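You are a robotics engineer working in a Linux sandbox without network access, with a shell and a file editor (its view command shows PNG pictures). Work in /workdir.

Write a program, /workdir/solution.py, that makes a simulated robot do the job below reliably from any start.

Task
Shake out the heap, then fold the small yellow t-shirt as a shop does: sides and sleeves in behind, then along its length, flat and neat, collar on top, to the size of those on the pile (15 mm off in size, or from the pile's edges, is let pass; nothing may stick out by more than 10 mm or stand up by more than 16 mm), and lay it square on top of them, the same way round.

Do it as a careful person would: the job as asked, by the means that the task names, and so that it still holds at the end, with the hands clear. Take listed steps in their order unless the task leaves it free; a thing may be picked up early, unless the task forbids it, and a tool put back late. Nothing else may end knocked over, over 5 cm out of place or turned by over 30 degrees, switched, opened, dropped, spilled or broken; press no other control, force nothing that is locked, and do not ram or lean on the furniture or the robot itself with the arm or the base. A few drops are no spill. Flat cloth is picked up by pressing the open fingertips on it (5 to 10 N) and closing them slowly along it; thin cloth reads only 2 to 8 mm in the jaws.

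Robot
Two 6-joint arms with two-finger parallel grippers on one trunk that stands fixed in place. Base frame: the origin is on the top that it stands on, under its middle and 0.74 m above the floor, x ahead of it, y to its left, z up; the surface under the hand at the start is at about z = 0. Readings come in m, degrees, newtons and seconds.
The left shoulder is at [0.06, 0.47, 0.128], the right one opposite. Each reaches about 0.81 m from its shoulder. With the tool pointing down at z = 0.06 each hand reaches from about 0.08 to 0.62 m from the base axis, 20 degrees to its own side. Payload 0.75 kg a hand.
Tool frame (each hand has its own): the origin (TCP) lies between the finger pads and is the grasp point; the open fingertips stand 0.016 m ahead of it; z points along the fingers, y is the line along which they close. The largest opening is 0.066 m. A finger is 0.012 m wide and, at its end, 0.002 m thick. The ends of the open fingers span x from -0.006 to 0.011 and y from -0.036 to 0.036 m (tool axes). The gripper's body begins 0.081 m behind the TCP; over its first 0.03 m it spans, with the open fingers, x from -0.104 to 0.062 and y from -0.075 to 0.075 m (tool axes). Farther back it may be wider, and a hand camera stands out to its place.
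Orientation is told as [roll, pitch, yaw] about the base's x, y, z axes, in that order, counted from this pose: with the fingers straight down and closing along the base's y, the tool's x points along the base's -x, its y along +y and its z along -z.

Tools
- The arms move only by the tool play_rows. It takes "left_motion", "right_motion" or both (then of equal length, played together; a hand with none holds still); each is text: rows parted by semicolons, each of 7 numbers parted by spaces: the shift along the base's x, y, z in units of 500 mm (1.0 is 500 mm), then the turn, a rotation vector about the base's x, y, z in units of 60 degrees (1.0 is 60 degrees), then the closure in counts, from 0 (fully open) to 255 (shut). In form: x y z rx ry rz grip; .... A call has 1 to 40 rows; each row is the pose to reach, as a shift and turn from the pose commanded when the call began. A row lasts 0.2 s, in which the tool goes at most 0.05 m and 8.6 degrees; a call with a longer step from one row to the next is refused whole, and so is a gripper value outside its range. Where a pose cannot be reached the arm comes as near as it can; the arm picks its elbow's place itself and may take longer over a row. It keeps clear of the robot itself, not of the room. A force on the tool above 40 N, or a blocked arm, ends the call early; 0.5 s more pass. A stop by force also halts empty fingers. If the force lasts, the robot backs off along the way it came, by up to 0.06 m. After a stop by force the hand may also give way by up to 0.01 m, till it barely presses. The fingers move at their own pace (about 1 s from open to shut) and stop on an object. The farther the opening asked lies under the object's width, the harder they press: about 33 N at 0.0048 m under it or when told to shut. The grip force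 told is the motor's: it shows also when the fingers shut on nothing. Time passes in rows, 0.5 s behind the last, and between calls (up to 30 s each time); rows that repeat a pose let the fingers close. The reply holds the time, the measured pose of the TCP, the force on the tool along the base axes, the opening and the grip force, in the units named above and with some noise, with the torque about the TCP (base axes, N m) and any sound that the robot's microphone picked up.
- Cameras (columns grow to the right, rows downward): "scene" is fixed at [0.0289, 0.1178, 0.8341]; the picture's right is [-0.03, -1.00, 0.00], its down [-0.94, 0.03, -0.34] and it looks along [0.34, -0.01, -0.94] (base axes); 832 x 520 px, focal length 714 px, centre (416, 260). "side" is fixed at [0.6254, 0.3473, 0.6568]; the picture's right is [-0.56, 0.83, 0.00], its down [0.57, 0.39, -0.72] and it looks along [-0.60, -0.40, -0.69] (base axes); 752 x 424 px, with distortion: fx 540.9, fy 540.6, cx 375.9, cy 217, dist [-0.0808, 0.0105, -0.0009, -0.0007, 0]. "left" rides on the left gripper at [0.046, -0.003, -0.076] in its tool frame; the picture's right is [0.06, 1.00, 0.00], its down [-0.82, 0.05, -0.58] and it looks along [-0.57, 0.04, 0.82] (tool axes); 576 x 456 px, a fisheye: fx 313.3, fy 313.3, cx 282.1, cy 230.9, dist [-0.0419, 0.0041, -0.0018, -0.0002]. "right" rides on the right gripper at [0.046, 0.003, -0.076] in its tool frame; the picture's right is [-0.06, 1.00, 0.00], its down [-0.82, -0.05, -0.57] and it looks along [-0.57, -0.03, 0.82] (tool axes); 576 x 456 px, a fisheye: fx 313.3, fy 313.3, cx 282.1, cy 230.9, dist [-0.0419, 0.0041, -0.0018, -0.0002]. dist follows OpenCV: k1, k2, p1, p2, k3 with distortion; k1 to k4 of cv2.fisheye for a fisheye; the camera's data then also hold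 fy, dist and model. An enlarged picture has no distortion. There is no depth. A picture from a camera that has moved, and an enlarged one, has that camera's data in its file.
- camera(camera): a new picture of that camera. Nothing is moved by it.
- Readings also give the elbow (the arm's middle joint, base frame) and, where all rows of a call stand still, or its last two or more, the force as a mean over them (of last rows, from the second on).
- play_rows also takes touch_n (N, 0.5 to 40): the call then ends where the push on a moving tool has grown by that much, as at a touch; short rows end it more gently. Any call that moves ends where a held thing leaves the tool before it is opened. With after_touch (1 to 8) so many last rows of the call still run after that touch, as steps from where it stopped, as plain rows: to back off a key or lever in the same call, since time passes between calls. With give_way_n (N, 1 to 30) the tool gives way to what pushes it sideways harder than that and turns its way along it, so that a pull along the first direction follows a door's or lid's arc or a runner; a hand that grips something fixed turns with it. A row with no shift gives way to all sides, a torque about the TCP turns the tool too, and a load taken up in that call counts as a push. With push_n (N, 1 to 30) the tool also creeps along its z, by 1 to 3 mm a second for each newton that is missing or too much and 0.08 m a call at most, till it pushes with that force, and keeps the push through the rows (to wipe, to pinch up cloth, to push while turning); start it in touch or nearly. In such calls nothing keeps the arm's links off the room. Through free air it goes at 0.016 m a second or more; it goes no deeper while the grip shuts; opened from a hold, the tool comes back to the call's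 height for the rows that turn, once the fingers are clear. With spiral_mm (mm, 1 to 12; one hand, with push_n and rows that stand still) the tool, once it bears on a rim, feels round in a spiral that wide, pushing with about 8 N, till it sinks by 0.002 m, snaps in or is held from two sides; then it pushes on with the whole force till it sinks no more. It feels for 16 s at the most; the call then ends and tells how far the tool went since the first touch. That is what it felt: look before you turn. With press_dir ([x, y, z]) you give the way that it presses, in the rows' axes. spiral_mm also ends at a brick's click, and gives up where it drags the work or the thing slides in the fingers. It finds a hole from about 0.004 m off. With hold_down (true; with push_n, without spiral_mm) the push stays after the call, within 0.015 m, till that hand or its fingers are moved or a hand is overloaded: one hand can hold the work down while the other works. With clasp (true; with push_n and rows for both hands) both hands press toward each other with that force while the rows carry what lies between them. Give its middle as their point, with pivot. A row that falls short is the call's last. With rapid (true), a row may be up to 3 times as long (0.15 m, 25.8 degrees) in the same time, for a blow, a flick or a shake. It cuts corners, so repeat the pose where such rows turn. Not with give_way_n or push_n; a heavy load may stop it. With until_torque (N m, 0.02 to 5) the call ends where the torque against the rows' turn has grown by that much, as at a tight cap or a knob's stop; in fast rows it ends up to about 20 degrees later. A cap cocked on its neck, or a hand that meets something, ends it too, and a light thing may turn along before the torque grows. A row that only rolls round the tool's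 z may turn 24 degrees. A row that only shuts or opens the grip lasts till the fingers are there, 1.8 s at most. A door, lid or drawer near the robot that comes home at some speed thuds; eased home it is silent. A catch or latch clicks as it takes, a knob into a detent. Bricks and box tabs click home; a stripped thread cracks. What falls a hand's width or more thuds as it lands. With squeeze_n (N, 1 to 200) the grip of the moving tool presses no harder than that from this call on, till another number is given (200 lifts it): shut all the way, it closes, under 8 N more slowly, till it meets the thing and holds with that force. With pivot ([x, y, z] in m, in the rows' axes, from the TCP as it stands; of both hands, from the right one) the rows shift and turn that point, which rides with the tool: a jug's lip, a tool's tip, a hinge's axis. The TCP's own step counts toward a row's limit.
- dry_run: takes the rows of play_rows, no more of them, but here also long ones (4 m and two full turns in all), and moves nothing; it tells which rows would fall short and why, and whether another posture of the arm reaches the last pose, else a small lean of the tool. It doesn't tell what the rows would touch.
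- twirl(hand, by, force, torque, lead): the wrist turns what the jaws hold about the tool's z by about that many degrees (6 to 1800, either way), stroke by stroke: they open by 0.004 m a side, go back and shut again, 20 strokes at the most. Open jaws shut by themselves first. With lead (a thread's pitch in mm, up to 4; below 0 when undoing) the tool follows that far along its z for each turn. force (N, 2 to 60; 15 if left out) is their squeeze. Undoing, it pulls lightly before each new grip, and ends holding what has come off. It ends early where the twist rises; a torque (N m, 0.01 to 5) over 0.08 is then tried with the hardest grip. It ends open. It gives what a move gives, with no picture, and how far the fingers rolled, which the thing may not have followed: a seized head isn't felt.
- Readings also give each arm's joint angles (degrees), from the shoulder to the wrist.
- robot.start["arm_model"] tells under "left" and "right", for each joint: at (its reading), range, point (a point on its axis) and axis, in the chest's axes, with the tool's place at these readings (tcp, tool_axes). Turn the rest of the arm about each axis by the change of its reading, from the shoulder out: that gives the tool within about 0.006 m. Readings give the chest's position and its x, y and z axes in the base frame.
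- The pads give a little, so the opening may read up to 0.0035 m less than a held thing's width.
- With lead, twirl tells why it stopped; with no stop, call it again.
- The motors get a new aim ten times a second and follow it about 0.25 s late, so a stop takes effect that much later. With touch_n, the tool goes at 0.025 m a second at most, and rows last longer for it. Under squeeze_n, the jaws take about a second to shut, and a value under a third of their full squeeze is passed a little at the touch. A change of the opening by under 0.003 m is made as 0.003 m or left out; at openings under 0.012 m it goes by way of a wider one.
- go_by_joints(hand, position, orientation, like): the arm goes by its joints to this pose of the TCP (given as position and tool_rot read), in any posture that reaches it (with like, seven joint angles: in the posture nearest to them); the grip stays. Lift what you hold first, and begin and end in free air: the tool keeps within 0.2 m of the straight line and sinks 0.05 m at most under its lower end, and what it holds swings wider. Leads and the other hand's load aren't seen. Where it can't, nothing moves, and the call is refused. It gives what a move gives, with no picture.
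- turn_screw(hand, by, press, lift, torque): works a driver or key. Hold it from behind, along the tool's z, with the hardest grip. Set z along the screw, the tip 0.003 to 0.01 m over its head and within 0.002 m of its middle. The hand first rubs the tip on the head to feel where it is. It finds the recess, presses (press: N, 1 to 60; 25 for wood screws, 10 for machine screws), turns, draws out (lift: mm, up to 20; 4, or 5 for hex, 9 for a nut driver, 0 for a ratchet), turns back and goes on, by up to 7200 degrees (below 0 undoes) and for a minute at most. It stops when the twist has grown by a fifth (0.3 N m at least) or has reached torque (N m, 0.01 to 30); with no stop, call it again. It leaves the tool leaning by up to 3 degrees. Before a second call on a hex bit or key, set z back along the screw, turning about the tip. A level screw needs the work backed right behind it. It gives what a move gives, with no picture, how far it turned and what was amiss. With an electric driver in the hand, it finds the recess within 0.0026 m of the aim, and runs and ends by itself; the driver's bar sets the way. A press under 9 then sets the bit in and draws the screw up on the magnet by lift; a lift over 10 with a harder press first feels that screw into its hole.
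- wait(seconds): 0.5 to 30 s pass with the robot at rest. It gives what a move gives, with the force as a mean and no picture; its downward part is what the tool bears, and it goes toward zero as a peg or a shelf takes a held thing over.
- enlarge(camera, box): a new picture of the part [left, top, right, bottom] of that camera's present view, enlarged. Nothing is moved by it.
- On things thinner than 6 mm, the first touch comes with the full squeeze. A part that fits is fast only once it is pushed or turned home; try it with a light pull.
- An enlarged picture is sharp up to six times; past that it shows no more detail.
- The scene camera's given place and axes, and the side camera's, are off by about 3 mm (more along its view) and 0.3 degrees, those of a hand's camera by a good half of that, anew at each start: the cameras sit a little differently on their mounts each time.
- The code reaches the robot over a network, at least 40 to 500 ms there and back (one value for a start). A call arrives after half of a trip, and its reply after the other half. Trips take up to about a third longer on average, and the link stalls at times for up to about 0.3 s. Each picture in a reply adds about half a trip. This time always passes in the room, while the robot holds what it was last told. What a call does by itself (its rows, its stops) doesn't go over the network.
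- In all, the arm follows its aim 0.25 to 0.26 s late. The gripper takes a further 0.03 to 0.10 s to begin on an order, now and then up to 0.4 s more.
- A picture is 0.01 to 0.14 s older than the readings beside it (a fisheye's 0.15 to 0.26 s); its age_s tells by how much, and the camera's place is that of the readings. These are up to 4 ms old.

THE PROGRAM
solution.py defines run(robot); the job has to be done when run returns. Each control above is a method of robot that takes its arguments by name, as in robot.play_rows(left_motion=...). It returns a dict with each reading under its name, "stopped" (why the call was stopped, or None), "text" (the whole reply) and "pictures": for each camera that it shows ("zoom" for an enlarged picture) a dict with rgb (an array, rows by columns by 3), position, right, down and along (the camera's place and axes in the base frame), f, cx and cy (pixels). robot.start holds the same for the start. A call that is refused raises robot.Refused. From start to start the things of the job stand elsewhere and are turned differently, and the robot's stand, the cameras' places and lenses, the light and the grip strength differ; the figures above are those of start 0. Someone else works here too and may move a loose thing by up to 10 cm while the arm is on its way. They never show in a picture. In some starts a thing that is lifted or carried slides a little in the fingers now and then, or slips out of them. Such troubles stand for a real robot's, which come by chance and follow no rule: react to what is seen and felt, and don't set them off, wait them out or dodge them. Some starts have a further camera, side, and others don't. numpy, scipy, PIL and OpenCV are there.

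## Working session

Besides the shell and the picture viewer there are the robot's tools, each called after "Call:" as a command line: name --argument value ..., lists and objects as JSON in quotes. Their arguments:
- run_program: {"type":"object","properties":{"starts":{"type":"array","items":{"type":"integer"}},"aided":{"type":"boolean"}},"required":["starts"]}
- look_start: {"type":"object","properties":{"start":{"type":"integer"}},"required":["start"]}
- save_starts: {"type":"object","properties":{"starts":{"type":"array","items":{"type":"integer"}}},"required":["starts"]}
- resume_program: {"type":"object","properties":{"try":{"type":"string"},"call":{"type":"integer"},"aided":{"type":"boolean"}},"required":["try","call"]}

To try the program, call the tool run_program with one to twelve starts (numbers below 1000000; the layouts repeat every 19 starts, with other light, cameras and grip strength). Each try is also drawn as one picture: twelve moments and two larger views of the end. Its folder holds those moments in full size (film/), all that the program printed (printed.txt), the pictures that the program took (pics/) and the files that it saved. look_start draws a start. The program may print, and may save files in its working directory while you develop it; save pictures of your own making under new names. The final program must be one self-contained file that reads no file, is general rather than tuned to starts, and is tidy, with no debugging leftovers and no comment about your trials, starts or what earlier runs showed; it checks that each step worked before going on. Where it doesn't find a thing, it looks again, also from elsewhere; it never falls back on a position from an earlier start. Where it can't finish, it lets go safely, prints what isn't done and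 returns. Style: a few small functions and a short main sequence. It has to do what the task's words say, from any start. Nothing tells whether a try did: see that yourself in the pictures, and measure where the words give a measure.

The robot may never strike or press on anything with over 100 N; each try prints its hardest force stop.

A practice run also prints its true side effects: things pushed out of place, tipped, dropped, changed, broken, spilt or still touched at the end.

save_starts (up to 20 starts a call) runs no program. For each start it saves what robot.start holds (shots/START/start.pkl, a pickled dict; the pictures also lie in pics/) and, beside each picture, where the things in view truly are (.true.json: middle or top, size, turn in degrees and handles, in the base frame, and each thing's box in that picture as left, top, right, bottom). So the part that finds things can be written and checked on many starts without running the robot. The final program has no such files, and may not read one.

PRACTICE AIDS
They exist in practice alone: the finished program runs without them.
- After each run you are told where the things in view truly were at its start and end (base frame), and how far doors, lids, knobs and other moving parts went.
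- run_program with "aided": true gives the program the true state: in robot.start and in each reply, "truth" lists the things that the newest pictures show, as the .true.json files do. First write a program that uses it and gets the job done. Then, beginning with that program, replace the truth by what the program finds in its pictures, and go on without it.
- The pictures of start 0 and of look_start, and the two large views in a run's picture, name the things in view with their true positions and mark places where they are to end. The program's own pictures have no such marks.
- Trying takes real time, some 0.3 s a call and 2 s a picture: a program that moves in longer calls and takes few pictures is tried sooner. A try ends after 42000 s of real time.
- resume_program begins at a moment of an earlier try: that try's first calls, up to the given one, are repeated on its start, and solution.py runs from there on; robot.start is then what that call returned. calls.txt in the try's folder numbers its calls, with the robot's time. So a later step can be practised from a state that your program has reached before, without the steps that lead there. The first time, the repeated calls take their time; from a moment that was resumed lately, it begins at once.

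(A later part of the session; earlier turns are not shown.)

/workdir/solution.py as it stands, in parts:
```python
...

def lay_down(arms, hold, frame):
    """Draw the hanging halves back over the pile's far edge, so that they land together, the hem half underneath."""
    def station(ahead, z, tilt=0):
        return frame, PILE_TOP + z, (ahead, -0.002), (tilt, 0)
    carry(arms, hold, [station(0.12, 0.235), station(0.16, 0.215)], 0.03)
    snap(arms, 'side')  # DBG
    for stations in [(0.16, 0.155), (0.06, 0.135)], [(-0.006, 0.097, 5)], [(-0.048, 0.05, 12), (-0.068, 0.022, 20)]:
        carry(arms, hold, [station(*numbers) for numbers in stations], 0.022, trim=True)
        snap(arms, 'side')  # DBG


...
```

Call:
run_program --starts '[3829,3887,3909,3929,3950,3952,3987,1900,1983,2106,2064,2084]' --aided true

```text
start 3829: the program ran to its end; ended at 311 s after 147 calls; force stops 0; side effects: none; picture: runs/025_start3829/film.png
truly, at the start (base frame, m): small yellow t-shirt middle [0.345, 0.106, 0.023], its own corners (two of the hem, then the upper outer ends) [[0.421, 0.056, 0.002], [0.414, 0.148, 0.015], [0.369, 0.206, 0.01], [0.296, 0.01, 0.001]], the middle of its top edge [0.294, 0.205, 0.013], 24% lying open; lens fluid bottle middle [0.345, -0.217, 0.037], turned -90.0 degrees; white dropper nozzle middle [0.275, -0.217, 0.014], turned 90.0 degrees; blue dropper cap middle [0.21, -0.217, 0.01], turned 90.0 degrees; folded green t-shirt middle [0.396, 0.43, 0.03], turned -60.0 degrees; folded orange t-shirt middle [0.397, 0.437, 0.01], turned -62.0 degrees; green tray middle [0.515, -0.31, 0.011], turned -90.0 degrees; red cloth middle [0.301, -0.399, 0.017], its own corners [[0.217, -0.335, 0.01], [0.269, -0.381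, 0.001], [0.283, -0.527, 0.001], [0.404, -0.385, 0.001]], 29% lying open
truly, at the end (base frame, m): small yellow t-shirt middle [0.391, 0.421, 0.054], its own corners (two of the hem, then the upper outer ends) [[0.477, 0.481, 0.053], [0.486, 0.435, 0.052], [0.463, 0.42, 0.06], [0.422, 0.408, 0.056]], the middle of its top edge [0.467, 0.462, 0.069], 26% lying open; blue dropper cap middle [0.21, -0.217, 0.01], turned 90.0 degrees; white dropper nozzle middle [0.275, -0.217, 0.014], turned 90.0 degrees; red cloth middle [0.301, -0.399, 0.017], its own corners [[0.217, -0.335, 0.01], [0.269, -0.381, 0.001], [0.283, -0.527, 0.001], [0.404, -0.385, 0.001]], 29% lying open; lens fluid bottle middle [0.345, -0.217, 0.037], turned -90.0 degrees; green tray middle [0.515, -0.31, 0.011], turned -90.0 degrees; folded green t-shirt middle [0.398, 0.422, 0.03], turned -68.0 degrees; folded orange t-shirt middle [0.398, 0.431, 0.01], turned -70.0 degrees; nylon glide ring middle [0.12, -0.645, 0.006], turned 90.0 degrees

start 3887: the program ran to its end; ended at 333 s after 152 calls; force stops 1, the hardest at 46 N; side effects: none; picture: runs/025_start3887/film.png
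truly, at the start (base frame, m): small yellow t-shirt middle [0.342, 0.114, 0.025], its own corners (two of the hem, then the upper outer ends) [[0.325, 0.087, 0.001], [0.343, 0.009, 0.002], [0.305, 0.041, 0.005], [0.359, 0.172, 0.008]], the middle of its top edge [0.253, 0.052, 0.002], 25% lying open; lens fluid bottle middle [0.345, -0.217, 0.037], turned -90.0 degrees; white dropper nozzle middle [0.275, -0.217, 0.014], turned 90.0 degrees; blue dropper cap middle [0.21, -0.217, 0.01], turned 90.0 degrees; folded green t-shirt middle [0.332, 0.452, 0.03], turned -101.0 degrees; folded orange t-shirt middle [0.336, 0.455, 0.01], turned -104.0 degrees; red cloth middle [0.301, -0.399, 0.017], its own corners [[0.217, -0.335, 0.01], [0.269, -0.381, 0.001], [0.283, -0.527, 0.001], [0.403, -0.385, 0.001]], 29% lying open; green tray middle [0.515, -0.31, 0.011], turned -90.0 degrees
truly, at the end (base frame, m): small yellow t-shirt middle [0.363, -0.024, 0.017], its own corners (two of the hem, then the upper outer ends) [[0.19, -0.014, 0.003], [0.223, -0.075, 0.002], [0.445, -0.071, 0.001], [0.386, 0.017, 0.001]], the middle of its top edge [0.5, -0.045, 0.002], 35% lying open; folded green t-shirt middle [0.323, 0.44, 0.03], turned -101.0 degrees; folded orange t-shirt middle [0.328, 0.444, 0.01], turned -104.0 degrees; blue dropper cap middle [0.21, -0.217, 0.01], turned 90.0 degrees; white dropper nozzle middle [0.275, -0.217, 0.014], turned 90.0 degrees; red cloth middle [0.301, -0.399, 0.017], its own corners [[0.217, -0.335, 0.01], [0.269, -0.381, 0.001], [0.283, -0.527, 0.001], [0.403, -0.385, 0.001]], 29% lying open; lens fluid bottle middle [0.345, -0.217, 0.037], turned -90.0 degrees; green tray middle [0.515, -0.31, 0.011], turned -90.0 degrees; nylon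 glide ring middle [0.12, -0.645, 0.006], turned 90.0 degrees

start 3909: the program ran to its end; ended at 360 s after 170 calls; force stops 0; side effects: none; picture: runs/025_start3909/film.png
truly, at the start (base frame, m): small yellow t-shirt middle [0.326, 0.101, 0.023], its own corners (two of the hem, then the upper outer ends) [[0.237, 0.119, 0.002], [0.278, 0.036, 0.014], [0.341, -0.001, 0.01], [0.335, 0.208, 0.001]], the middle of its top edge [0.411, 0.028, 0.013], 24% lying open; lens fluid bottle middle [0.345, -0.217, 0.037], turned -90.0 degrees; white dropper nozzle middle [0.275, -0.217, 0.014], turned 90.0 degrees; blue dropper cap middle [0.21, -0.217, 0.01], turned 90.0 degrees; folded green t-shirt middle [0.318, 0.465, 0.03], turned -102.0 degrees; folded orange t-shirt middle [0.322, 0.469, 0.01], turned -105.0 degrees; green tray middle [0.515, -0.31, 0.011], turned -90.0 degrees; red cloth middle [0.301, -0.399, 0.017], its own corners [[0.217, -0.335, 0.01], [0.269, -0.381, 0.001], [0.283, -0.527, 0.001], [0.404, -0.385, 0.001]], 29% lying open
truly, at the end (base frame, m): small yellow t-shirt middle [0.319, 0.472, 0.052], its own corners (two of the hem, then the upper outer ends) [[0.435, 0.497, 0.048], [0.393, 0.41, 0.051], [0.389, 0.49, 0.048], [0.336, 0.416, 0.054]], the middle of its top edge [0.408, 0.44, 0.056], 28% lying open; blue dropper cap middle [0.21, -0.217, 0.01], turned 90.0 degrees; white dropper nozzle middle [0.275, -0.217, 0.014], turned 90.0 degrees; red cloth middle [0.301, -0.399, 0.017], its own corners [[0.217, -0.335, 0.01], [0.269, -0.381, 0.001], [0.283, -0.527, 0.001], [0.404, -0.385, 0.001]], 29% lying open; lens fluid bottle middle [0.345, -0.217, 0.037], turned -90.0 degrees; folded green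 t-shirt middle [0.32, 0.469, 0.03], turned -107.0 degrees; green tray middle [0.515, -0.31, 0.011], turned -90.0 degrees; folded orange t-shirt middle [0.322, 0.469, 0.01], turned -109.0 degrees; nylon glide ring middle [0.12, -0.645, 0.006], turned 90.0 degrees

start 3929: the program ran to its end; ended at 382 s after 158 calls; force stops 0; side effects: none; picture: runs/025_start3929/film.png
truly, at the start (base frame, m): small yellow t-shirt middle [0.338, 0.114, 0.023], its own corners (two of the hem, then the upper outer ends) [[0.414, 0.165, 0.002], [0.327, 0.194, 0.014], [0.255, 0.176, 0.01], [0.407, 0.032, 0.001]], the middle of its top edge [0.227, 0.106, 0.013], 24% lying open; lens fluid bottle middle [0.345, -0.217, 0.037], turned -90.0 degrees; white dropper nozzle middle [0.275, -0.217, 0.014], turned 90.0 degrees; folded green t-shirt middle [0.385, 0.462, 0.03], turned -105.0 degrees; blue dropper cap middle [0.21, -0.217, 0.01], turned 90.0 degrees; folded orange t-shirt middle [0.389, 0.466, 0.01], turned -107.0 degrees; green tray middle [0.515, -0.31, 0.011], turned -90.0 degrees; red cloth middle [0.301, -0.399, 0.017], its own corners [[0.217, -0.335, 0.01], [0.269, -0.381, 0.001], [0.283, -0.527, 0.001], [0.404, -0.385, 0.001]], 29% lying open
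truly, at the end (base frame, m): small yellow t-shirt middle [0.377, 0.47, 0.054], its own corners (two of the hem, then the upper outer ends) [[0.468, 0.452, 0.049], [0.446, 0.44, 0.057], [0.434, 0.491, 0.049], [0.405, 0.414, 0.062]], the middle of its top edge [0.461, 0.429, 0.043], 26% lying open; blue dropper cap middle [0.21, -0.217, 0.01], turned 90.0 degrees; white dropper nozzle middle [0.275, -0.217, 0.014], turned 90.0 degrees; red cloth middle [0.301, -0.399, 0.017], its own corners [[0.217, -0.335, 0.01], [0.269, -0.381, 0.001], [0.283, -0.527, 0.001], [0.404, -0.385, 0.001]], 29% lying open; lens fluid bottle middle [0.345, -0.217, 0.037], turned -90.0 degrees; green tray middle [0.515, -0.31, 0.011], turned -90.0 degrees; folded green t-shirt middle [0.393, 0.455, 0.03], turned -113.0 degrees; folded orange t-shirt middle [0.393, 0.455, 0.01], turned -114.0 degrees

start 3950: the program ran to its end; ended at 294 s after 125 calls; force stops 0; side effects: none; picture: runs/025_start3950/film.png
truly, at the start (base frame, m): small yellow t-shirt middle [0.326, 0.099, 0.025], its own corners (two of the hem, then the upper outer ends) [[0.35, 0.119, 0.001], [0.359, 0.199, 0.002], [0.384, 0.156, 0.005], [0.29, 0.05, 0.008]], the middle of its top edge [0.43, 0.129, 0.002], 25% lying open; folded green t-shirt middle [0.347, 0.374, 0.03], turned -67.0 degrees; folded orange t-shirt middle [0.349, 0.385, 0.01], turned -70.0 degrees; lens fluid bottle middle [0.345, -0.217, 0.037], turned -90.0 degrees; white dropper nozzle middle [0.275, -0.217, 0.014], turned 90.0 degrees; blue dropper cap middle [0.21, -0.217, 0.01], turned 90.0 degrees; green tray middle [0.515, -0.31, 0.011], turned -90.0 degrees; red cloth middle [0.301, -0.399, 0.017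], its own corners [[0.217, -0.335, 0.01], [0.269, -0.381, 0.001], [0.283, -0.527, 0.001], [0.404, -0.385, 0.001]], 29% lying open
truly, at the end (base frame, m): small yellow t-shirt middle [0.484, 0.037, 0.012], its own corners (two of the hem, then the upper outer ends) [[0.514, 0.248, 0.017], [0.354, 0.128, 0.012], [0.418, -0.101, 0.005], [0.373, 0.021, 0.005]], the middle of its top edge [0.537, -0.135, 0.026], 48% lying open; blue dropper cap middle [0.21, -0.217, 0.01], turned 90.0 degrees; folded green t-shirt middle [0.347, 0.374, 0.03], turned -67.0 degrees; white dropper nozzle middle [0.275, -0.217, 0.014], turned 90.0 degrees; folded orange t-shirt middle [0.349, 0.385, 0.01], turned -70.0 degrees; red cloth middle [0.301, -0.399, 0.017], its own corners [[0.217, -0.335, 0.01], [0.269, -0.381, 0.001], [0.283, -0.527, 0.001], [0.404, -0.385, 0.001]], 29% lying open; lens fluid bottle middle [0.345, -0.217, 0.037], turned -90.0 degrees; green tray middle [0.515, -0.31, 0.011], turned -90.0 degrees

start 3952: the program ran to its end; ended at 312 s after 161 calls; force stops 1, the hardest at 46 N; side effects: none; picture: runs/025_start3952/film.png
truly, at the start (base frame, m): small yellow t-shirt middle [0.334, 0.095, 0.023], its own corners (two of the hem, then the upper outer ends) [[0.269, 0.031, 0.002], [0.36, 0.019, 0.014], [0.426, 0.051, 0.01], [0.25, 0.163, 0.001]], the middle of its top edge [0.441, 0.124, 0.013], 24% lying open; lens fluid bottle middle [0.345, -0.217, 0.037], turned -90.0 degrees; white dropper nozzle middle [0.275, -0.217, 0.014], turned 90.0 degrees; blue dropper cap middle [0.21, -0.217, 0.01], turned 90.0 degrees; folded green t-shirt middle [0.339, 0.412, 0.03], turned -125.0 degrees; folded orange t-shirt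 middle [0.34, 0.416, 0.01], turned -128.0 degrees; red cloth middle [0.301, -0.399, 0.017], its own corners [[0.217, -0.335, 0.01], [0.269, -0.381, 0.001], [0.283, -0.527, 0.001], [0.403, -0.385, 0.001]], 29% lying open; green tray middle [0.515, -0.31, 0.011], turned -90.0 degrees
truly, at the end (base frame, m): small yellow t-shirt middle [0.372, -0.045, 0.016], its own corners (two of the hem, then the upper outer ends) [[0.264, -0.012, 0.002], [0.235, -0.1, 0.002], [0.372, -0.117, 0.002], [0.47, -0.048, 0.006]], the middle of its top edge [0.464, -0.071, 0.001], 33% lying open; folded green t-shirt middle [0.34, 0.405, 0.03], turned -124.0 degrees; blue dropper cap middle [0.21, -0.217, 0.01], turned 90.0 degrees; folded orange t-shirt middle [0.341, 0.41, 0.01], turned -126.0 degrees; white dropper nozzle middle [0.275, -0.217, 0.014], turned 90.0 degrees; red cloth middle [0.301, -0.399, 0.017], its own corners [[0.217, -0.335, 0.01], [0.269, -0.381, 0.001], [0.283, -0.527, 0.001], [0.403, -0.385, 0.001]], 29% lying open; lens fluid bottle middle [0.345, -0.217, 0.037], turned -90.0 degrees; green tray middle [0.515, -0.31, 0.011], turned -90.0 degrees; nylon glide ring middle [0.12, -0.645, 0.006], turned 90.0 degrees

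start 3987: the program ran to its end; ended at 347 s after 157 calls; force stops 0; side effects: none; picture: runs/025_start3987/film.png
truly, at the start (base frame, m): small yellow t-shirt middle [0.346, 0.108, 0.025], its own corners (two of the hem, then the upper outer ends) [[0.316, 0.096, 0.001], [0.286, 0.022, 0.002], [0.274, 0.07, 0.005], [0.394, 0.146, 0.008]], the middle of its top edge [0.237, 0.109, 0.002], 25% lying open; lens fluid bottle middle [0.345, -0.217, 0.037], turned -90.0 degrees; white dropper nozzle middle [0.275, -0.217, 0.014], turned 90.0 degrees; blue dropper cap middle [0.21, -0.217, 0.01], turned 90.0 degrees; folded green t-shirt middle [0.434, 0.466, 0.03], turned -114.0 degrees; folded orange t-shirt middle [0.437, 0.467, 0.01], turned -117.0 degrees; green tray middle [0.515, -0.31, 0.011], turned -90.0 degrees; red cloth middle [0.301, -0.399, 0.017], its own corners [[0.217, -0.335, 0.01], [0.269, -0.381, 0.001], [0.283, -0.527, 0.001], [0.404, -0.385, 0.001]], 29% lying open
truly, at the end (base frame, m): small yellow t-shirt middle [0.437, 0.47, 0.051], its own corners (two of the hem, then the upper outer ends) [[0.543, 0.45, 0.052], [0.526, 0.397, 0.051], [0.489, 0.49, 0.05], [0.429, 0.433, 0.054]], the middle of its top edge [0.517, 0.443, 0.05], 28% lying open; blue dropper cap middle [0.21, -0.217, 0.01], turned 90.0 degrees; white dropper nozzle middle [0.275, -0.217, 0.014], turned 90.0 degrees; red cloth middle [0.301, -0.399, 0.017], its own corners [[0.217, -0.335, 0.01], [0.269, -0.381, 0.001], [0.283, -0.527, 0.001], [0.404, -0.385, 0.001]], 29% lying open; lens fluid bottle middle [0.345, -0.217, 0.037], turned -90.0 degrees; green tray middle [0.515, -0.31, 0.011], turned -90.0 degrees; folded green t-shirt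 middle [0.442, 0.47, 0.03], turned -114.0 degrees

start 1900: the program ran to its end; ended at 304 s after 140 calls; force stops 1, the hardest at 43 N; side effects: none; picture: runs/025_start1900/film.png
truly, at the start (base frame, m): small yellow t-shirt middle [0.334, 0.095, 0.023], its own corners (two of the hem, then the upper outer ends) [[0.269, 0.031, 0.002], [0.36, 0.019, 0.014], [0.426, 0.051, 0.01], [0.25, 0.163, 0.001]], the middle of its top edge [0.441, 0.124, 0.013], 24% lying open; lens fluid bottle middle [0.345, -0.217, 0.037], turned -90.0 degrees; white dropper nozzle middle [0.275, -0.217, 0.014], turned 90.0 degrees; blue dropper cap middle [0.21, -0.217, 0.01], turned 90.0 degrees; folded green t-shirt middle [0.339, 0.412, 0.03], turned -125.0 degrees; folded orange t-shirt middle [0.34, 0.416, 0.01], turned -128.0 degrees; green tray middle [0.515, -0.31, 0.011], turned -90.0 degrees; red cloth middle [0.301, -0.399, 0.017], its own corners [[0.217, -0.335, 0.01], [0.269, -0.381, 0.001], [0.283, -0.527, 0.001], [0.403, -0.385, 0.001]], 29% lying open
truly, at the end (base frame, m): small yellow t-shirt middle [0.353, -0.018, 0.016], its own corners (two of the hem, then the upper outer ends) [[0.18, -0.001, 0.002], [0.236, -0.046, 0.001], [0.364, -0.09, 0.002], [0.376, -0.033, 0.001]], the middle of its top edge [0.511, -0.049, 0.002], 33% lying open; folded green t-shirt middle [0.333, 0.413, 0.03], turned -123.0 degrees; blue dropper cap middle [0.21, -0.217, 0.01], turned 90.0 degrees; folded orange t-shirt middle [0.334, 0.418, 0.01], turned -126.0 degrees; white dropper nozzle middle [0.275, -0.217, 0.014], turned 90.0 degrees; red cloth middle [0.301, -0.399, 0.017], its own corners [[0.217, -0.335, 0.01], [0.269, -0.381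, 0.001], [0.283, -0.527, 0.001], [0.403, -0.385, 0.001]], 29% lying open; lens fluid bottle middle [0.345, -0.217, 0.037], turned -90.0 degrees; green tray middle [0.515, -0.31, 0.011], turned -90.0 degrees; nylon glide ring middle [0.12, -0.645, 0.006], turned 90.0 degrees

start 1983: the program ran to its end; ended at 302 s after 140 calls; force stops 1, the hardest at 45 N; side effects: none; picture: runs/025_start1983/film.png
truly, at the start (base frame, m): small yellow t-shirt middle [0.337, 0.096, 0.023], its own corners (two of the hem, then the upper outer ends) [[0.302, 0.012, 0.002], [0.391, 0.035, 0.015], [0.441, 0.091, 0.01], [0.234, 0.125, 0.001]], the middle of its top edge [0.426, 0.164, 0.013], 24% lying open; lens fluid bottle middle [0.345, -0.217, 0.037], turned -90.0 degrees; white dropper nozzle middle [0.275, -0.217, 0.014], turned 90.0 degrees; blue dropper cap middle [0.21, -0.217, 0.01], turned 90.0 degrees; folded green t-shirt middle [0.415, 0.385, 0.03], turned -104.0 degrees; folded orange t-shirt middle [0.42, 0.389, 0.01], turned -106.0 degrees; green tray middle [0.515, -0.31, 0.011], turned -90.0 degrees
truly, at the end (base frame, m): small yellow t-shirt middle [0.361, -0.029, 0.015], its own corners (two of the hem, then the upper outer ends) [[0.202, -0.007, 0.002], [0.277, -0.011, 0.005], [0.448, -0.104, 0.001], [0.325, 0.0, 0.001]], the middle of its top edge [0.49, -0.067, 0.002], 33% lying open; blue dropper cap middle [0.21, -0.217, 0.01], turned 90.0 degrees; white dropper nozzle middle [0.275, -0.217, 0.014], turned 90.0 degrees; folded green t-shirt middle [0.413, 0.381, 0.03], turned -103.0 degrees; lens fluid bottle middle [0.345, -0.217, 0.037], turned -90.0 degrees; red cloth middle [0.301, -0.399, 0.017],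 its own corners [[0.217, -0.335, 0.01], [0.269, -0.381, 0.001], [0.283, -0.527, 0.001], [0.404, -0.385, 0.001]], 29% lying open; folded orange t-shirt middle [0.417, 0.384, 0.01], turned -105.0 degrees; green tray middle [0.515, -0.31, 0.011], turned -90.0 degrees

start 2106: the program ran to its end; ended at 325 s after 157 calls; force stops 0; side effects: none; picture: runs/025_start2106/film.png
truly, at the start (base frame, m): small yellow t-shirt middle [0.346, 0.108, 0.025], its own corners (two of the hem, then the upper outer ends) [[0.316, 0.096, 0.001], [0.286, 0.022, 0.002], [0.274, 0.07, 0.005], [0.394, 0.145, 0.008]], the middle of its top edge [0.237, 0.109, 0.002], 25% lying open; lens fluid bottle middle [0.345, -0.217, 0.037], turned -90.0 degrees; white dropper nozzle middle [0.275, -0.217, 0.014], turned 90.0 degrees; blue dropper cap middle [0.21, -0.217, 0.01], turned 90.0 degrees; green tray middle [0.515, -0.31, 0.011], turned -90.0 degrees; folded green t-shirt middle [0.434, 0.465, 0.03], turned -114.0 degrees; red cloth middle [0.301, -0.399, 0.017], its own corners [[0.217, -0.335, 0.01], [0.269, -0.381, 0.001], [0.283, -0.527, 0.001], [0.403, -0.385, 0.001]], 29% lying open; folded orange t-shirt middle [0.437, 0.467, 0.01], turned -117.0 degrees
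truly, at the end (base frame, m): small yellow t-shirt middle [0.447, 0.453, 0.052], its own corners (two of the hem, then the upper outer ends) [[0.554, 0.434, 0.051], [0.519, 0.357, 0.058], [0.487, 0.443, 0.048], [0.442, 0.401, 0.055]], the middle of its top edge [0.512, 0.396, 0.051], 27% lying open; blue dropper cap middle [0.21, -0.217, 0.01], turned 90.0 degrees; white dropper nozzle middle [0.275, -0.217, 0.014], turned 90.0 degrees; red cloth middle [0.301, -0.399, 0.017], its own corners [[0.217, -0.335, 0.01], [0.269, -0.381, 0.001], [0.283, -0.527, 0.001], [0.403, -0.385, 0.001]], 29% lying open; lens fluid bottle middle [0.345, -0.217, 0.037], turned -90.0 degrees; green tray middle [0.515, -0.31, 0.011], turned -90.0 degrees; folded green t-shirt middle [0.463, 0.445, 0.03], turned -128.0 degrees

start 2064: the program ran to its end; ended at 254 s after 106 calls; force stops 0; side effects: none; picture: runs/025_start2064/film.png
truly, at the start (base frame, m): small yellow t-shirt middle [0.329, 0.098, 0.023], its own corners (two of the hem, then the upper outer ends) [[0.239, 0.079, 0.002], [0.31, 0.019, 0.014], [0.383, 0.01, 0.01], [0.294, 0.199, 0.001]], the middle of its top edge [0.435, 0.064, 0.013], 24% lying open; lens fluid bottle middle [0.345, -0.217, 0.037], turned -90.0 degrees; white dropper nozzle middle [0.275, -0.217, 0.014], turned 90.0 degrees; blue dropper cap middle [0.21, -0.217, 0.01], turned 90.0 degrees; folded green t-shirt middle [0.322, 0.454, 0.03], turned -95.0 degrees; green tray middle [0.515, -0.31, 0.011], turned -90.0 degrees; folded orange t-shirt middle [0.327, 0.458, 0.01], turned -97.0 degrees; red cloth middle [0.301, -0.399, 0.017], its own corners [[0.217, -0.335, 0.01], [0.269, -0.381, 0.001], [0.283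, -0.527, 0.001], [0.404, -0.385, 0.001]], 29% lying open
truly, at the end (base frame, m): small yellow t-shirt middle [0.461, 0.041, 0.008], its own corners (two of the hem, then the upper outer ends) [[0.517, -0.12, 0.016], [0.492, -0.026, 0.01], [0.548, 0.246, 0.001], [0.297, -0.093, 0.011]], the middle of its top edge [0.345, 0.142, 0.002], 65% lying open; folded green t-shirt middle [0.322, 0.454, 0.03], turned -95.0 degrees; folded orange t-shirt middle [0.327, 0.458, 0.01], turned -97.0 degrees; blue dropper cap middle [0.21, -0.217, 0.01], turned 90.0 degrees; white dropper nozzle middle [0.275, -0.217, 0.014], turned 90.0 degrees; red cloth middle [0.301, -0.399, 0.017], its own corners [[0.217, -0.335, 0.01], [0.269, -0.381, 0.001], [0.283, -0.527, 0.001], [0.404, -0.385, 0.001]], 29% lying open; lens fluid bottle middle [0.345, -0.217, 0.037], turned -90.0 degrees; green tray middle [0.515, -0.31, 0.011], turned -90.0 degrees

start 2084: the program ran to its end; ended at 446 s after 196 calls; force stops 0; side effects: none; picture: runs/025_start2084/film.png
truly, at the start (base frame, m): small yellow t-shirt middle [0.325, 0.111, 0.025], its own corners (two of the hem, then the upper outer ends) [[0.354, 0.097, 0.001], [0.43, 0.124, 0.002], [0.402, 0.083, 0.005], [0.266, 0.122, 0.008]], the middle of its top edge [0.397, 0.03, 0.002], 25% lying open; folded green t-shirt middle [0.416, 0.441, 0.03], turned -122.0 degrees; folded orange t-shirt middle [0.417, 0.446, 0.01], turned -124.0 degrees; lens fluid bottle middle [0.345, -0.217, 0.037], turned -90.0 degrees; white dropper nozzle middle [0.275, -0.217, 0.014], turned 90.0 degrees; blue dropper cap middle [0.21, -0.217, 0.01], turned 90.0 degrees; red cloth middle [0.301, -0.399, 0.017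], its own corners [[0.217, -0.335, 0.01], [0.269, -0.381, 0.001], [0.283, -0.527, 0.001], [0.403, -0.385, 0.001]], 29% lying open; green tray middle [0.515, -0.31, 0.011], turned -90.0 degrees
truly, at the end (base frame, m): small yellow t-shirt middle [0.418, 0.454, 0.052], its own corners (two of the hem, then the upper outer ends) [[0.524, 0.421, 0.049], [0.477, 0.37, 0.047], [0.493, 0.45, 0.051], [0.409, 0.426, 0.053]], the middle of its top edge [0.506, 0.416, 0.051], 26% lying open; blue dropper cap middle [0.21, -0.217, 0.01], turned 90.0 degrees; white dropper nozzle middle [0.275, -0.217, 0.014], turned 90.0 degrees; red cloth middle [0.301, -0.399, 0.017], its own corners [[0.217, -0.335, 0.01], [0.269, -0.381, 0.001], [0.283, -0.527, 0.001], [0.403, -0.385, 0.001]], 29% lying open; lens fluid bottle middle [0.345, -0.217, 0.037], turned -90.0 degrees; green tray middle [0.515, -0.31, 0.011], turned -90.0 degrees; folded green t-shirt middle [0.425, 0.445, 0.03], turned -124.0 degrees; folded orange t-shirt middle [0.421, 0.45, 0.01], turned -124.0 degrees
```

```bash
cd /workdir; python3 dev/q22.py 025; for s in 3887 3952 1900 1983; do grep -B3 '!!.*[fF]orce' runs/025_start$s/log.txt | cut -c1-330; echo; done
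```

```text
== 1900 [0]
  83s 03 TH FACE True True scene 9.301
  152s 05  strip 0.004 [403,154] [141,148,152] w [152,147,148,148,140] neck -35 own [12,2,32,-32]
  244s 10  Beginning again: stopped in row 4 (left hand): the force on the tool passed its limit at 4
  304s 13     CAPPED
== 1983 [0]
  81s 03 TH FACE True True scene 9.326
  155s 05  strip 0.002 [393,154] [144,149,153] w [147,144,148,152,149] neck -11 own [21,-22,16,-31]
  243s 10  Beginning again: stopped in row 4 (right hand): the force on the tool passed its limit at 
  302s 13     CAPPED
== 2064 [0]
  76s 03 TH FACE True True scene 11.21
  144s 05  strip 0.021 [397,178] [145,154,173] w [178,160,151,150,145] neck -7 own [29,13,21,-8]
  144s 05  Shaking out again: the sides are not folded in evenly.
  254s 09 TT    CAPPED
== 2084 [0]
  212s 08 TTHHH FACE True True scene 9.172
  281s 10  strip 0.003 [397,155] [144,148,154] w [148,145,146,151,153] neck 11 own [20,-13,61,-20]
  393s 16  packet [200,171] lo [-103,-82] hi [98,89] w [170,159,147] neck [79,23] hem [[92,38],[82,-31]] top 0.072
       check [0.001,-0.009] [[-0.001,-0.001],[0.003,-0.008]] 0.004 1.062 ok
  443s 20  final [205,194] lo [-106,-85] hi [99,109] w [188,169,167] neck [83,21] hem [[95,35],[85,-33]] top 0.072
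== 2106 [0]
  103s 04 THH FACE True True scene 10.25
  166s 06  strip 0.005 [393,148] [138,142,147] w [148,142,143,140,141] neck -8 own [16,9,5,-38]
  274s 12  packet [211,170] lo [-113,-83] hi [103,88] w [170,164,155] neck [66,-7] hem [[76,49],[96,-33]] top 0.069
       check [0.012,-0.01] [[0.003,-0.002],[0.013,-0.007]] 0.004 4.402 FAILED
  324s 16  final [204,170] lo [-109,-89] hi [99,87] w [164,162,165] neck [69,-8] hem [[78,47],[98,-35]] top 0.069
== 3829 [0]
  82s 03 TH FACE True True scene 10.82
  150s 05  strip 0.015 [400,162] [144,155,160] w [156,159,158,152,143] neck 19 own [-1,-18,18,-12]
  256s 11  packet [198,182] lo [-106,-91] hi [94,92] w [161,174,157] neck [72,13] hem [[89,29],[81,-18]] top 0.079
       check [-0.001,0.002] [[-0.006,0.002],[0.007,0.001]] 0.007 -1.592 ok
  309s 15  final [198,177] lo [-102,-91] hi [96,88] w [164,166,153] neck [79,11] hem [[95,25],[86,-21]] top 0.079
== 3887 [0]
  109s 04 TCH FACE True True scene 9.052
  179s 06  strip 0.005 [408,167] [153,158,159] w [151,160,160,158,159] neck -14 own [83,-8,26,-25]
  274s 11  Beginning again: stopped in row 3 (right hand): the force on the tool passed its limit at 
  333s 14     CAPPED
== 3909 [0]
  161s 06 TTCH FACE True True scene 8.120
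  229s 08  strip 0.002 [393,154] [142,148,154] w [147,143,148,152,153] neck 17 own [31,-16,47,-39]
  332s 14  packet [202,188] lo [-99,-90] hi [103,99] w [188,173,153] neck [84,3] hem [[93,65],[81,-30]] top 0.072
       check [0.003,0.008] [[0.003,0.009],[-0.0,-0.0]] 0.005 0.371 ok
  358s 16  final [199,187] lo [-91,-92] hi [109,95] w [183,167,149] neck [93,-2] hem [[102,60],[87,-35]] top 0.072
== 3929 [0]
  119s 04 TCH FACE True True scene 9.595
  200s 06  strip 0.01 [412,158] [143,147,151] w [154,148,147,144,148] neck 8 own [13,-12,53,-28]
  323s 12  packet [203,163] lo [-112,-79] hi [93,87] w [158,158,149] neck [78,4] hem [[76,29],[61,9]] top 0.073
       check [0.004,-0.017] [[-0.006,-0.003],[0.013,-0.011]] 0.005 -2.843 FAILED
  378s 16  final [195,162] lo [-115,-85] hi [83,79] w [160,159,147] neck [73,3] hem [[70,27],[55,7]] top 0.073
== 3950 [0]
  77s 03 TH FACE True True scene 10.03
  137s 05  strip 0.005 [393,164] [137,151,163] w [158,152,156,150,135] neck -11 own [5,5,52,-16]
  137s 05  Shaking out again: the sides are not folded in evenly.
  294s 11 TCT    CAPPED
== 3952 [0]
  107s 04 TCH FACE True True scene None
  173s 06  strip 0.005 [396,144] [132,139,143] w [136,135,140,141,144] neck -4 own [28,-8,33,-26]
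  256s 11  Beginning again: stopped in row 4 (left hand): the force on the tool passed its limit at 4
  312s 14     CAPPED
== 3987 [0]
  107s 04 THH FACE True True scene 7.214
  181s 06  strip 0.005 [392,160] [142,151,156] w [158,155,154,151,146] neck 8 own [26,-47,46,-27]
  293s 12  packet [203,180] lo [-100,-87] hi [106,92] w [172,174,160] neck [71,10] hem [[91,27],[97,-29]] top 0.068
       check [0.004,-0.0] [[0.007,0.002],[0.001,-0.003]] 0.003 3.533 ok
  344s 16  final [200,178] lo [-90,-85] hi [113,93] w [177,172,162] neck [79,6] hem [[100,23],[106,-33]] top 0.068
   top11 (call 122) scene
   misplaced 0.112 -0.08 0.09
#123 265.2s/3070 fold_shirt/fold_onto/let_go | l [208,236,65] e[13,12,4] F[2,34,13] w24.5 | r [209,202,93] e[24,-14,-30] F[0,-30,-8] w24.1
#124 266.4s/3092 fold_onto | l [171,227,107] e[47,25,-37] F[-1,4,3] w24.5 | r [160,219,141] e[71,-32,-79] F[0,1,1] w24.3 !! stopped in row 3 (right hand): the force on the tool passed its limit at 46 N (the readings are from after the stop) (hand on the other arm); the commanded pose is now the measured one

   top11 (call 131) scene
   misplaced 0.106 -0.08 0.078
#132 248.0s/2932 fold_shirt/fold_onto/let_go | l [206,208,68] e[5,4,2] F[1,10,5] w23.8 | r [206,175,84] e[11,-7,-10] F[0,-12,-4] w24.1
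#133 249.6s/2960 fold_onto | l [176,207,109] e[19,20,-14] F[0,3,5] w23.8 | r [171,184,121] e[32,-15,-25] F[1,1,0] w24.1 !! stopped in row 4 (left hand): the force on the tool passed its limit at 46 N (the readings are from after the stop) (hand on the other arm); the commanded pose is now the measured one

   top10 (call 110) scene
   misplaced 0.101 -0.086 0.088
#111 235.2s/2986 fold_shirt/fold_onto/let_go | l [217,214,68] e[4,5,1] F[1,8,4] w24.1 | r [218,181,84] e[12,-7,-14] F[-1,-5,0] w24.4
#112 237.0s/3019 fold_onto | l [189,211,110] e[16,19,-10] F[0,2,4] w24.1 | r [182,190,125] e[33,-15,-25] F[1,0,2] w24.4 !! stopped in row 4 (left hand): the force on the tool passed its limit at 43 N (the readings are from after the stop) (hand on the other arm); the commanded pose is now the measured one

   top10 (call 110) scene
   misplaced 0.103 -0.089 0.096
#111 234.6s/2801 fold_shirt/fold_onto/let_go | l [215,221,66] e[3,4,2] F[1,2,0] w24.0 | r [215,188,91] e[6,-6,-21] F[1,3,-2] w24.0
#112 236.5s/2833 fold_onto | l [188,220,109] e[14,18,-7] F[0,2,2] w24.0 | r [186,196,132] e[22,-12,-30] F[1,3,0] w24.0 !! stopped in row 4 (right hand): the force on the tool passed its limit at 45 N (the readings are from after the stop) (hand on the other arm); the commanded pose is now the measured one
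```

```bash
cd /workdir; for s in 3887 1900; do grep -E 'fold_onto|misplaced|   pile' runs/025_start$s/log.txt | sed 's/fold_shirt\///; s/s\/[0-9]*//' | cut -c1-150 | head -30; echo; done; for s in 3829 3887 3909 3929 3952 3987 1900 1983 2106 2084; do echo $s $(grep -E '   pile' runs/025_start$s/log.txt | sed -n 2p | awk '{print $3}') $(grep -E 'misplaced' runs/025_start$s/log.txt); done
```

```text
   pile scene [0.33,0.454,-10.548] [1.0,1.0,1.0] 0.029
   pile scene [0.284,0.205,-1.503] [1.0,1.0,1.0] 0.031
#91 221.9 fold_onto/pinch | l [319,24,33] e[-1,2,-3] F[1,0,4] w55.9 | r [317,-14,33] e[0,-1,-5] F[0,0,2] w55.9
#101 236.8 fold_onto/pinch/shut | l [320,22,3] e[4,-2,8] F[2,-1,11] w5.3 | r [317,-13,3] e[0,2,5] F[-3,-2,10] w6.8
#102 239.6 fold_onto | l [319,22,285] e[0,0,-10] F[-3,5,-5] w4.6 | r [317,-12,285] e[1,2,-21] F[0,2,-4] w6.5
   misplaced 0.108 -0.103 0.073
#113 253.8 fold_onto | l [355,220,241] e[-1,1,-7] F[-5,1,-3] w4.4 | r [354,186,241] e[1,3,-28] F[-1,-2,-3] w6.3
   misplaced 0.112 -0.08 0.09
#123 265.2 fold_onto/let_go | l [208,236,65] e[13,12,4] F[2,34,13] w24.5 | r [209,202,93] e[24,-14,-30] F[0,-30,-8] w24.1
#124 266.4 fold_onto | l [171,227,107] e[47,25,-37] F[-1,4,3] w24.5 | r [160,219,141] e[71,-32,-79] F[0,1,1] w24.3 !! stopped in row 3 (right hand): t
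   pile scene [0.285,0.205,-1.543] [1.0,1.0,1.0] 0.031
   pile scene [0.322,0.442,-11.148] [1.0,1.0,1.0] 0.03

   pile scene [0.338,0.418,-34.934] [1.0,1.0,1.0] 0.03
   pile scene [0.288,0.18,-0.669] [1.0,1.0,1.0] 0.032
#79 192.9 fold_onto/pinch | l [320,15,33] e[-2,1,-4] F[0,-1,4] w56.1 | r [321,-23,33] e[1,-1,-3] F[0,1,3] w55.8
#89 207.7 fold_onto/pinch/shut | l [322,13,3] e[3,-1,7] F[1,0,9] w6.3 | r [320,-23,3] e[1,0,12] F[-2,-2,11] w6.3
#90 210.4 fold_onto | l [320,13,285] e[0,0,-14] F[-4,5,-4] w6.3 | r [321,-21,285] e[3,1,-12] F[1,1,-3] w5.9
   misplaced 0.103 -0.106 0.069
#101 224.2 fold_onto | l [359,196,241] e[-3,2,-7] F[-5,2,-4] w6.3 | r [358,162,241] e[1,-2,-8] F[-6,-11,-4] w5.6
   misplaced 0.101 -0.086 0.088
#111 235.2 fold_onto/let_go | l [217,214,68] e[4,5,1] F[1,8,4] w24.1 | r [218,181,84] e[12,-7,-14] F[-1,-5,0] w24.4
#112 237.0 fold_onto | l [189,211,110] e[16,19,-10] F[0,2,4] w24.1 | r [182,190,125] e[33,-15,-25] F[1,0,2] w24.4 !! stopped in row 4 (left hand): the
   pile scene [0.289,0.18,-0.981] [1.0,1.0,1.0] 0.032
   pile scene [0.332,0.419,-32.362] [1.0,1.0,1.0] 0.03

3829 [0.279,0.17,1.592] misplaced 0.098 -0.086 0.074 misplaced 0.097 -0.084 0.08
3887 [0.284,0.205,-1.503] misplaced 0.108 -0.103 0.073 misplaced 0.112 -0.08 0.09
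3909 [0.279,0.176,-0.371] misplaced 0.102 -0.102 0.083 misplaced 0.102 -0.091 0.097
3929 [0.281,0.168,0.722] misplaced 0.108 -0.093 0.065 misplaced 0.098 -0.077 0.08
3952 [0.277,0.187,-0.229] misplaced 0.103 -0.085 0.071 misplaced 0.106 -0.08 0.078
3987 [0.283,0.165,0.553] misplaced 0.107 -0.094 0.082 misplaced 0.103 -0.086 0.089
1900 [0.288,0.18,-0.669] misplaced 0.103 -0.106 0.069 misplaced 0.101 -0.086 0.088
1983 [0.281,0.188,-0.211] misplaced 0.097 -0.11 0.073 misplaced 0.103 -0.089 0.096
2106 [0.284,0.182,-0.985] misplaced 0.117 -0.094 0.084 misplaced 0.101 -0.091 0.082
2084 [0.279,0.178,-1.062] misplaced 0.112 -0.098 0.075 misplaced 0.099 -0.085 0.087
```

```bash
cd /workdir; cat dev/mont.py; python3 dev/mont.py 4 480x300 $(for s in 2084 2106 3829 3909 3929 3987; do ls runs/025_start$s/pack_scene*.jpg; done)
```

```text
import sys,cv2,numpy as np
def mont(files,out,cols=2,w=832,h=None):
    ims=[]
    for f in files:
        im=cv2.imread(f) if isinstance(f,str) else f
        hh=h or int(w*520/832)
        s=min(w/im.shape[1],hh/im.shape[0])
        im=cv2.resize(im,(int(im.shape[1]*s),int(im.shape[0]*s)),interpolation=cv2.INTER_AREA if s<1 else cv2.INTER_CUBIC)
        c=np.zeros((hh,w,3),np.uint8); c[:im.shape[0],:im.shape[1]]=im
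        if isinstance(f,str): cv2.putText(c,f.replace('runs/','').replace('/pics','').replace('.png','').replace('.jpg','').replace('start','s'),(3,13),0,0.45,(0,255,0),1)
        ims.append(c)
    while len(ims)%cols: ims.append(ims[0]*0)
    cv2.imwrite(out,np.vstack([np.hstack(ims[i:i+cols]) for i in range(0,len(ims),cols)]))
if __name__=='__main__':
    wh=sys.argv[2].split('x')
    mont(sys.argv[3:],'/workdir/dev/m.png',int(sys.argv[1]),int(wh[0]),int(wh[1]) if len(wh)>1 else None)
```

View /workdir/dev/m.png

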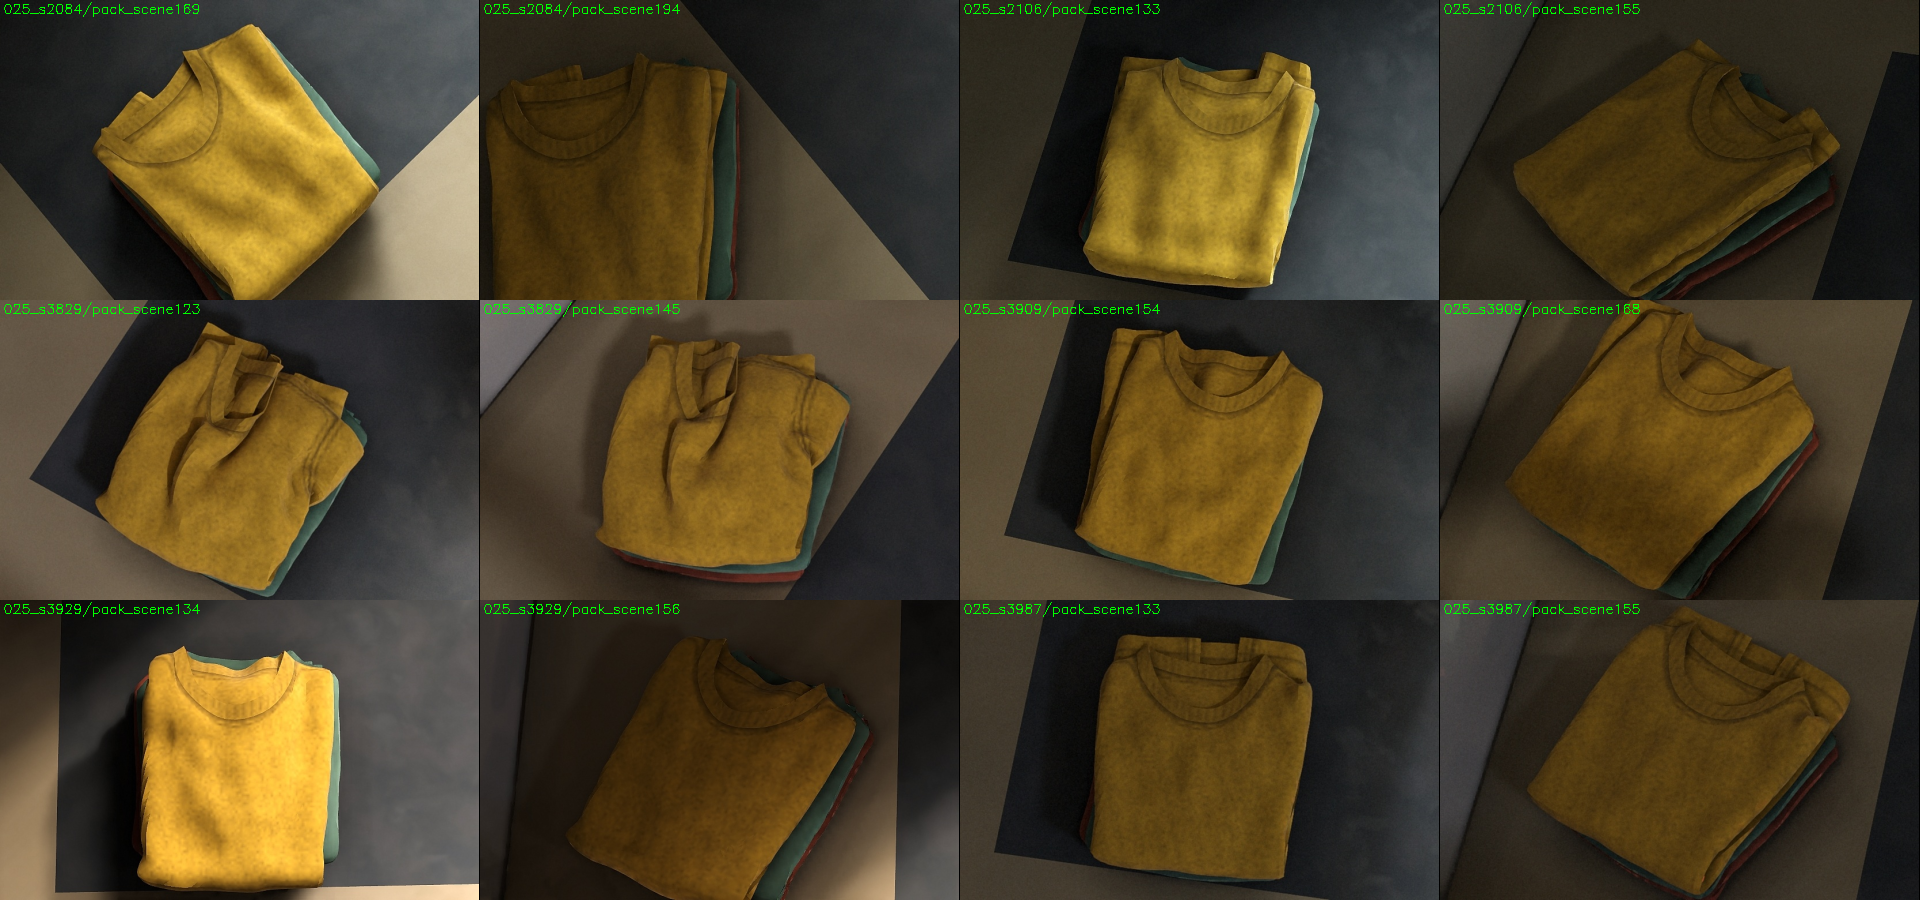

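```bash
cd /workdir; for s in 1900 3829 3909; do grep -E 'lay_down|misplaced' runs/025_start$s/log.txt | sed 's/fold_shirt\///; s/s\/[0-9]*//; s/fold_onto\///; s/lay_down//' | cut -c1-150 | head -30; echo; done;  grep -E 'fold_onto \|' runs/024_start1900/log.txt | sed 's/fold_shirt\///; s/s\/[0-9]*//; s/fold_onto//' | cut -c1-150; python3 dev/mont.py 5 384x240 runs/025_start3829/top05.jpg runs/025_start3829/top08.jpg runs/025_start3829/snap*.jpg runs/025_start3987/top10.jpg runs/025_start3987/top11.jpg runs/025_start3987/snap*.jpg
```

```text
#91 213.1  | l [449,193,256] e[-1,2,-7] F[-9,3,-4] w6.3 | r [448,159,256] e[2,0,-8] F[-9,-10,-2] w5.9
#94 216.1  | l [350,193,183] e[1,1,-10] F[7,-3,-1] w6.3 | r [346,160,184] e[0,3,-25] F[2,2,-3] w5.9
#96 218.0  | l [282,194,148] e[0,0,-5] F[6,-3,1] w6.3 | r [282,158,163] e[-1,1,-20] F[6,14,0] w5.9
#98 220.6  | l [221,196,68] e[-1,1,1] F[0,-1,4] w6.3 | r [221,160,83] e[1,-2,-6] F[1,7,0] w5.9
   misplaced 0.103 -0.106 0.069
#102 226.0  | l [446,212,256] e[-2,2,-7] F[-8,3,-4] w6.3 | r [445,178,256] e[1,0,-9] F[-8,-10,-2] w5.6
#104 228.7  | l [347,211,183] e[1,-1,-10] F[6,-3,1] w6.3 | r [345,179,185] e[0,1,-25] F[4,7,-2] w5.6
#106 230.6  | l [279,214,148] e[0,1,-5] F[4,-3,0] w6.3 | r [279,178,163] e[0,0,-21] F[6,15,1] w5.6
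#108 232.8  | l [217,214,68] e[4,5,1] F[0,10,7] w5.9 | r [218,181,84] e[10,-7,-13] F[1,-3,-2] w5.6
   misplaced 0.101 -0.086 0.088

#91 207.5  | l [438,189,256] e[-4,0,-7] F[-6,2,-3] w5.8 | r [439,155,256] e[-1,-1,-8] F[-7,-8,-1] w4.9
#94 210.4  | l [343,187,183] e[1,0,-11] F[7,-4,0] w5.8 | r [340,153,184] e[3,2,-18] F[8,14,1] w4.9
#96 212.3  | l [271,185,149] e[-1,0,-8] F[5,-4,-1] w5.8 | r [270,149,156] e[1,0,-17] F[6,11,1] w4.9
#98 214.6  | l [212,183,71] e[2,-2,-2] F[0,0,2] w5.8 | r [210,149,80] e[2,-4,-6] F[0,1,1] w4.9
   misplaced 0.098 -0.086 0.074
#102 219.8  | l [439,196,256] e[-2,0,-7] F[-7,2,-4] w5.8 | r [440,162,256] e[1,-3,-7] F[-6,-7,-1] w4.9
#104 222.6  | l [341,193,183] e[0,0,-10] F[8,-4,-1] w5.8 | r [339,162,183] e[2,0,-18] F[6,10,2] w4.9
#106 224.4  | l [273,191,148] e[0,0,-6] F[6,-4,0] w5.8 | r [272,157,156] e[2,-1,-17] F[6,12,0] w4.9
#108 226.6  | l [211,190,69] e[-1,1,1] F[0,0,4] w5.8 | r [210,157,80] e[1,-4,-8] F[0,5,0] w4.9
   misplaced 0.097 -0.084 0.08

#122 284.7  | l [439,190,256] e[0,1,-6] F[-8,3,-4] w6.3 | r [439,156,256] e[0,-1,-5] F[0,1,2] w7.4
#125 287.5  | l [339,189,182] e[3,2,-9] F[7,-3,0] w6.3 | r [339,158,181] e[0,1,-21] F[8,14,0] w7.4
#127 289.2  | l [270,189,147] e[1,-1,-4] F[6,-4,1] w6.3 | r [272,156,159] e[-1,-2,-21] F[6,12,-1] w7.4
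#129 291.6  | l [210,193,67] e[1,0,1] F[1,0,3] w6.1 | r [211,159,84] e[1,-2,-4] F[0,2,1] w7.4
   misplaced 0.102 -0.102 0.083
#133 296.4  | l [436,199,256] e[1,0,-8] F[-8,3,-4] w6.1 | r [436,165,256] e[0,-1,-4] F[1,0,2] w7.4
#135 299.1  | l [335,199,184] e[3,2,-9] F[8,-4,2] w6.1 | r [336,167,180] e[0,0,-21] F[6,13,1] w7.2
#137 300.8  | l [267,199,147] e[1,-1,-5] F[5,-3,2] w6.1 | r [270,166,159] e[-2,-2,-22] F[6,13,0] w7.2
#139 302.9  | l [207,202,68] e[4,2,3] F[1,8,6] w6.1 | r [210,168,85] e[8,-7,-9] F[1,-6,-2] w7.4
   misplaced 0.102 -0.091 0.097

#90 211.1  | l [318,16,285] e[1,0,-14] F[-4,4,-4] w6.3 | r [318,-16,285] e[4,1,-11] F[1,1,-3] w6.9
#91 214.8  | l [440,200,259] e[5,1,-13] F[9,-3,4] w5.9 | r [439,168,259] e[3,0,-5] F[0,-2,0] w6.6
#94 217.3  | l [380,200,204] e[2,3,-11] F[7,-3,1] w5.9 | r [383,169,196] e[0,0,-10] F[-5,-8,-2] w6.6
#95 218.9  | l [319,205,148] e[0,0,-7] F[5,-4,1] w5.9 | r [319,163,147] e[-2,1,-20] F[8,14,0] w6.6
#96 220.8  | l [259,209,70] e[-1,1,-3] F[3,-5,0] w5.9 | r [260,163,83] e[1,-2,-14] F[3,11,-2] w6.6
#98 223.8  | l [237,208,115] e[-3,4,-9] F[0,0,-4] w24.1 | r [233,167,125] e[0,-4,-23] F[0,1,-6] w23.8
#99 226.1  | l [239,307,181] e[-3,1,-4] F[-4,3,-3] w24.1 | r [236,67,181] e[0,2,-15] F[2,8,0] w23.8
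```

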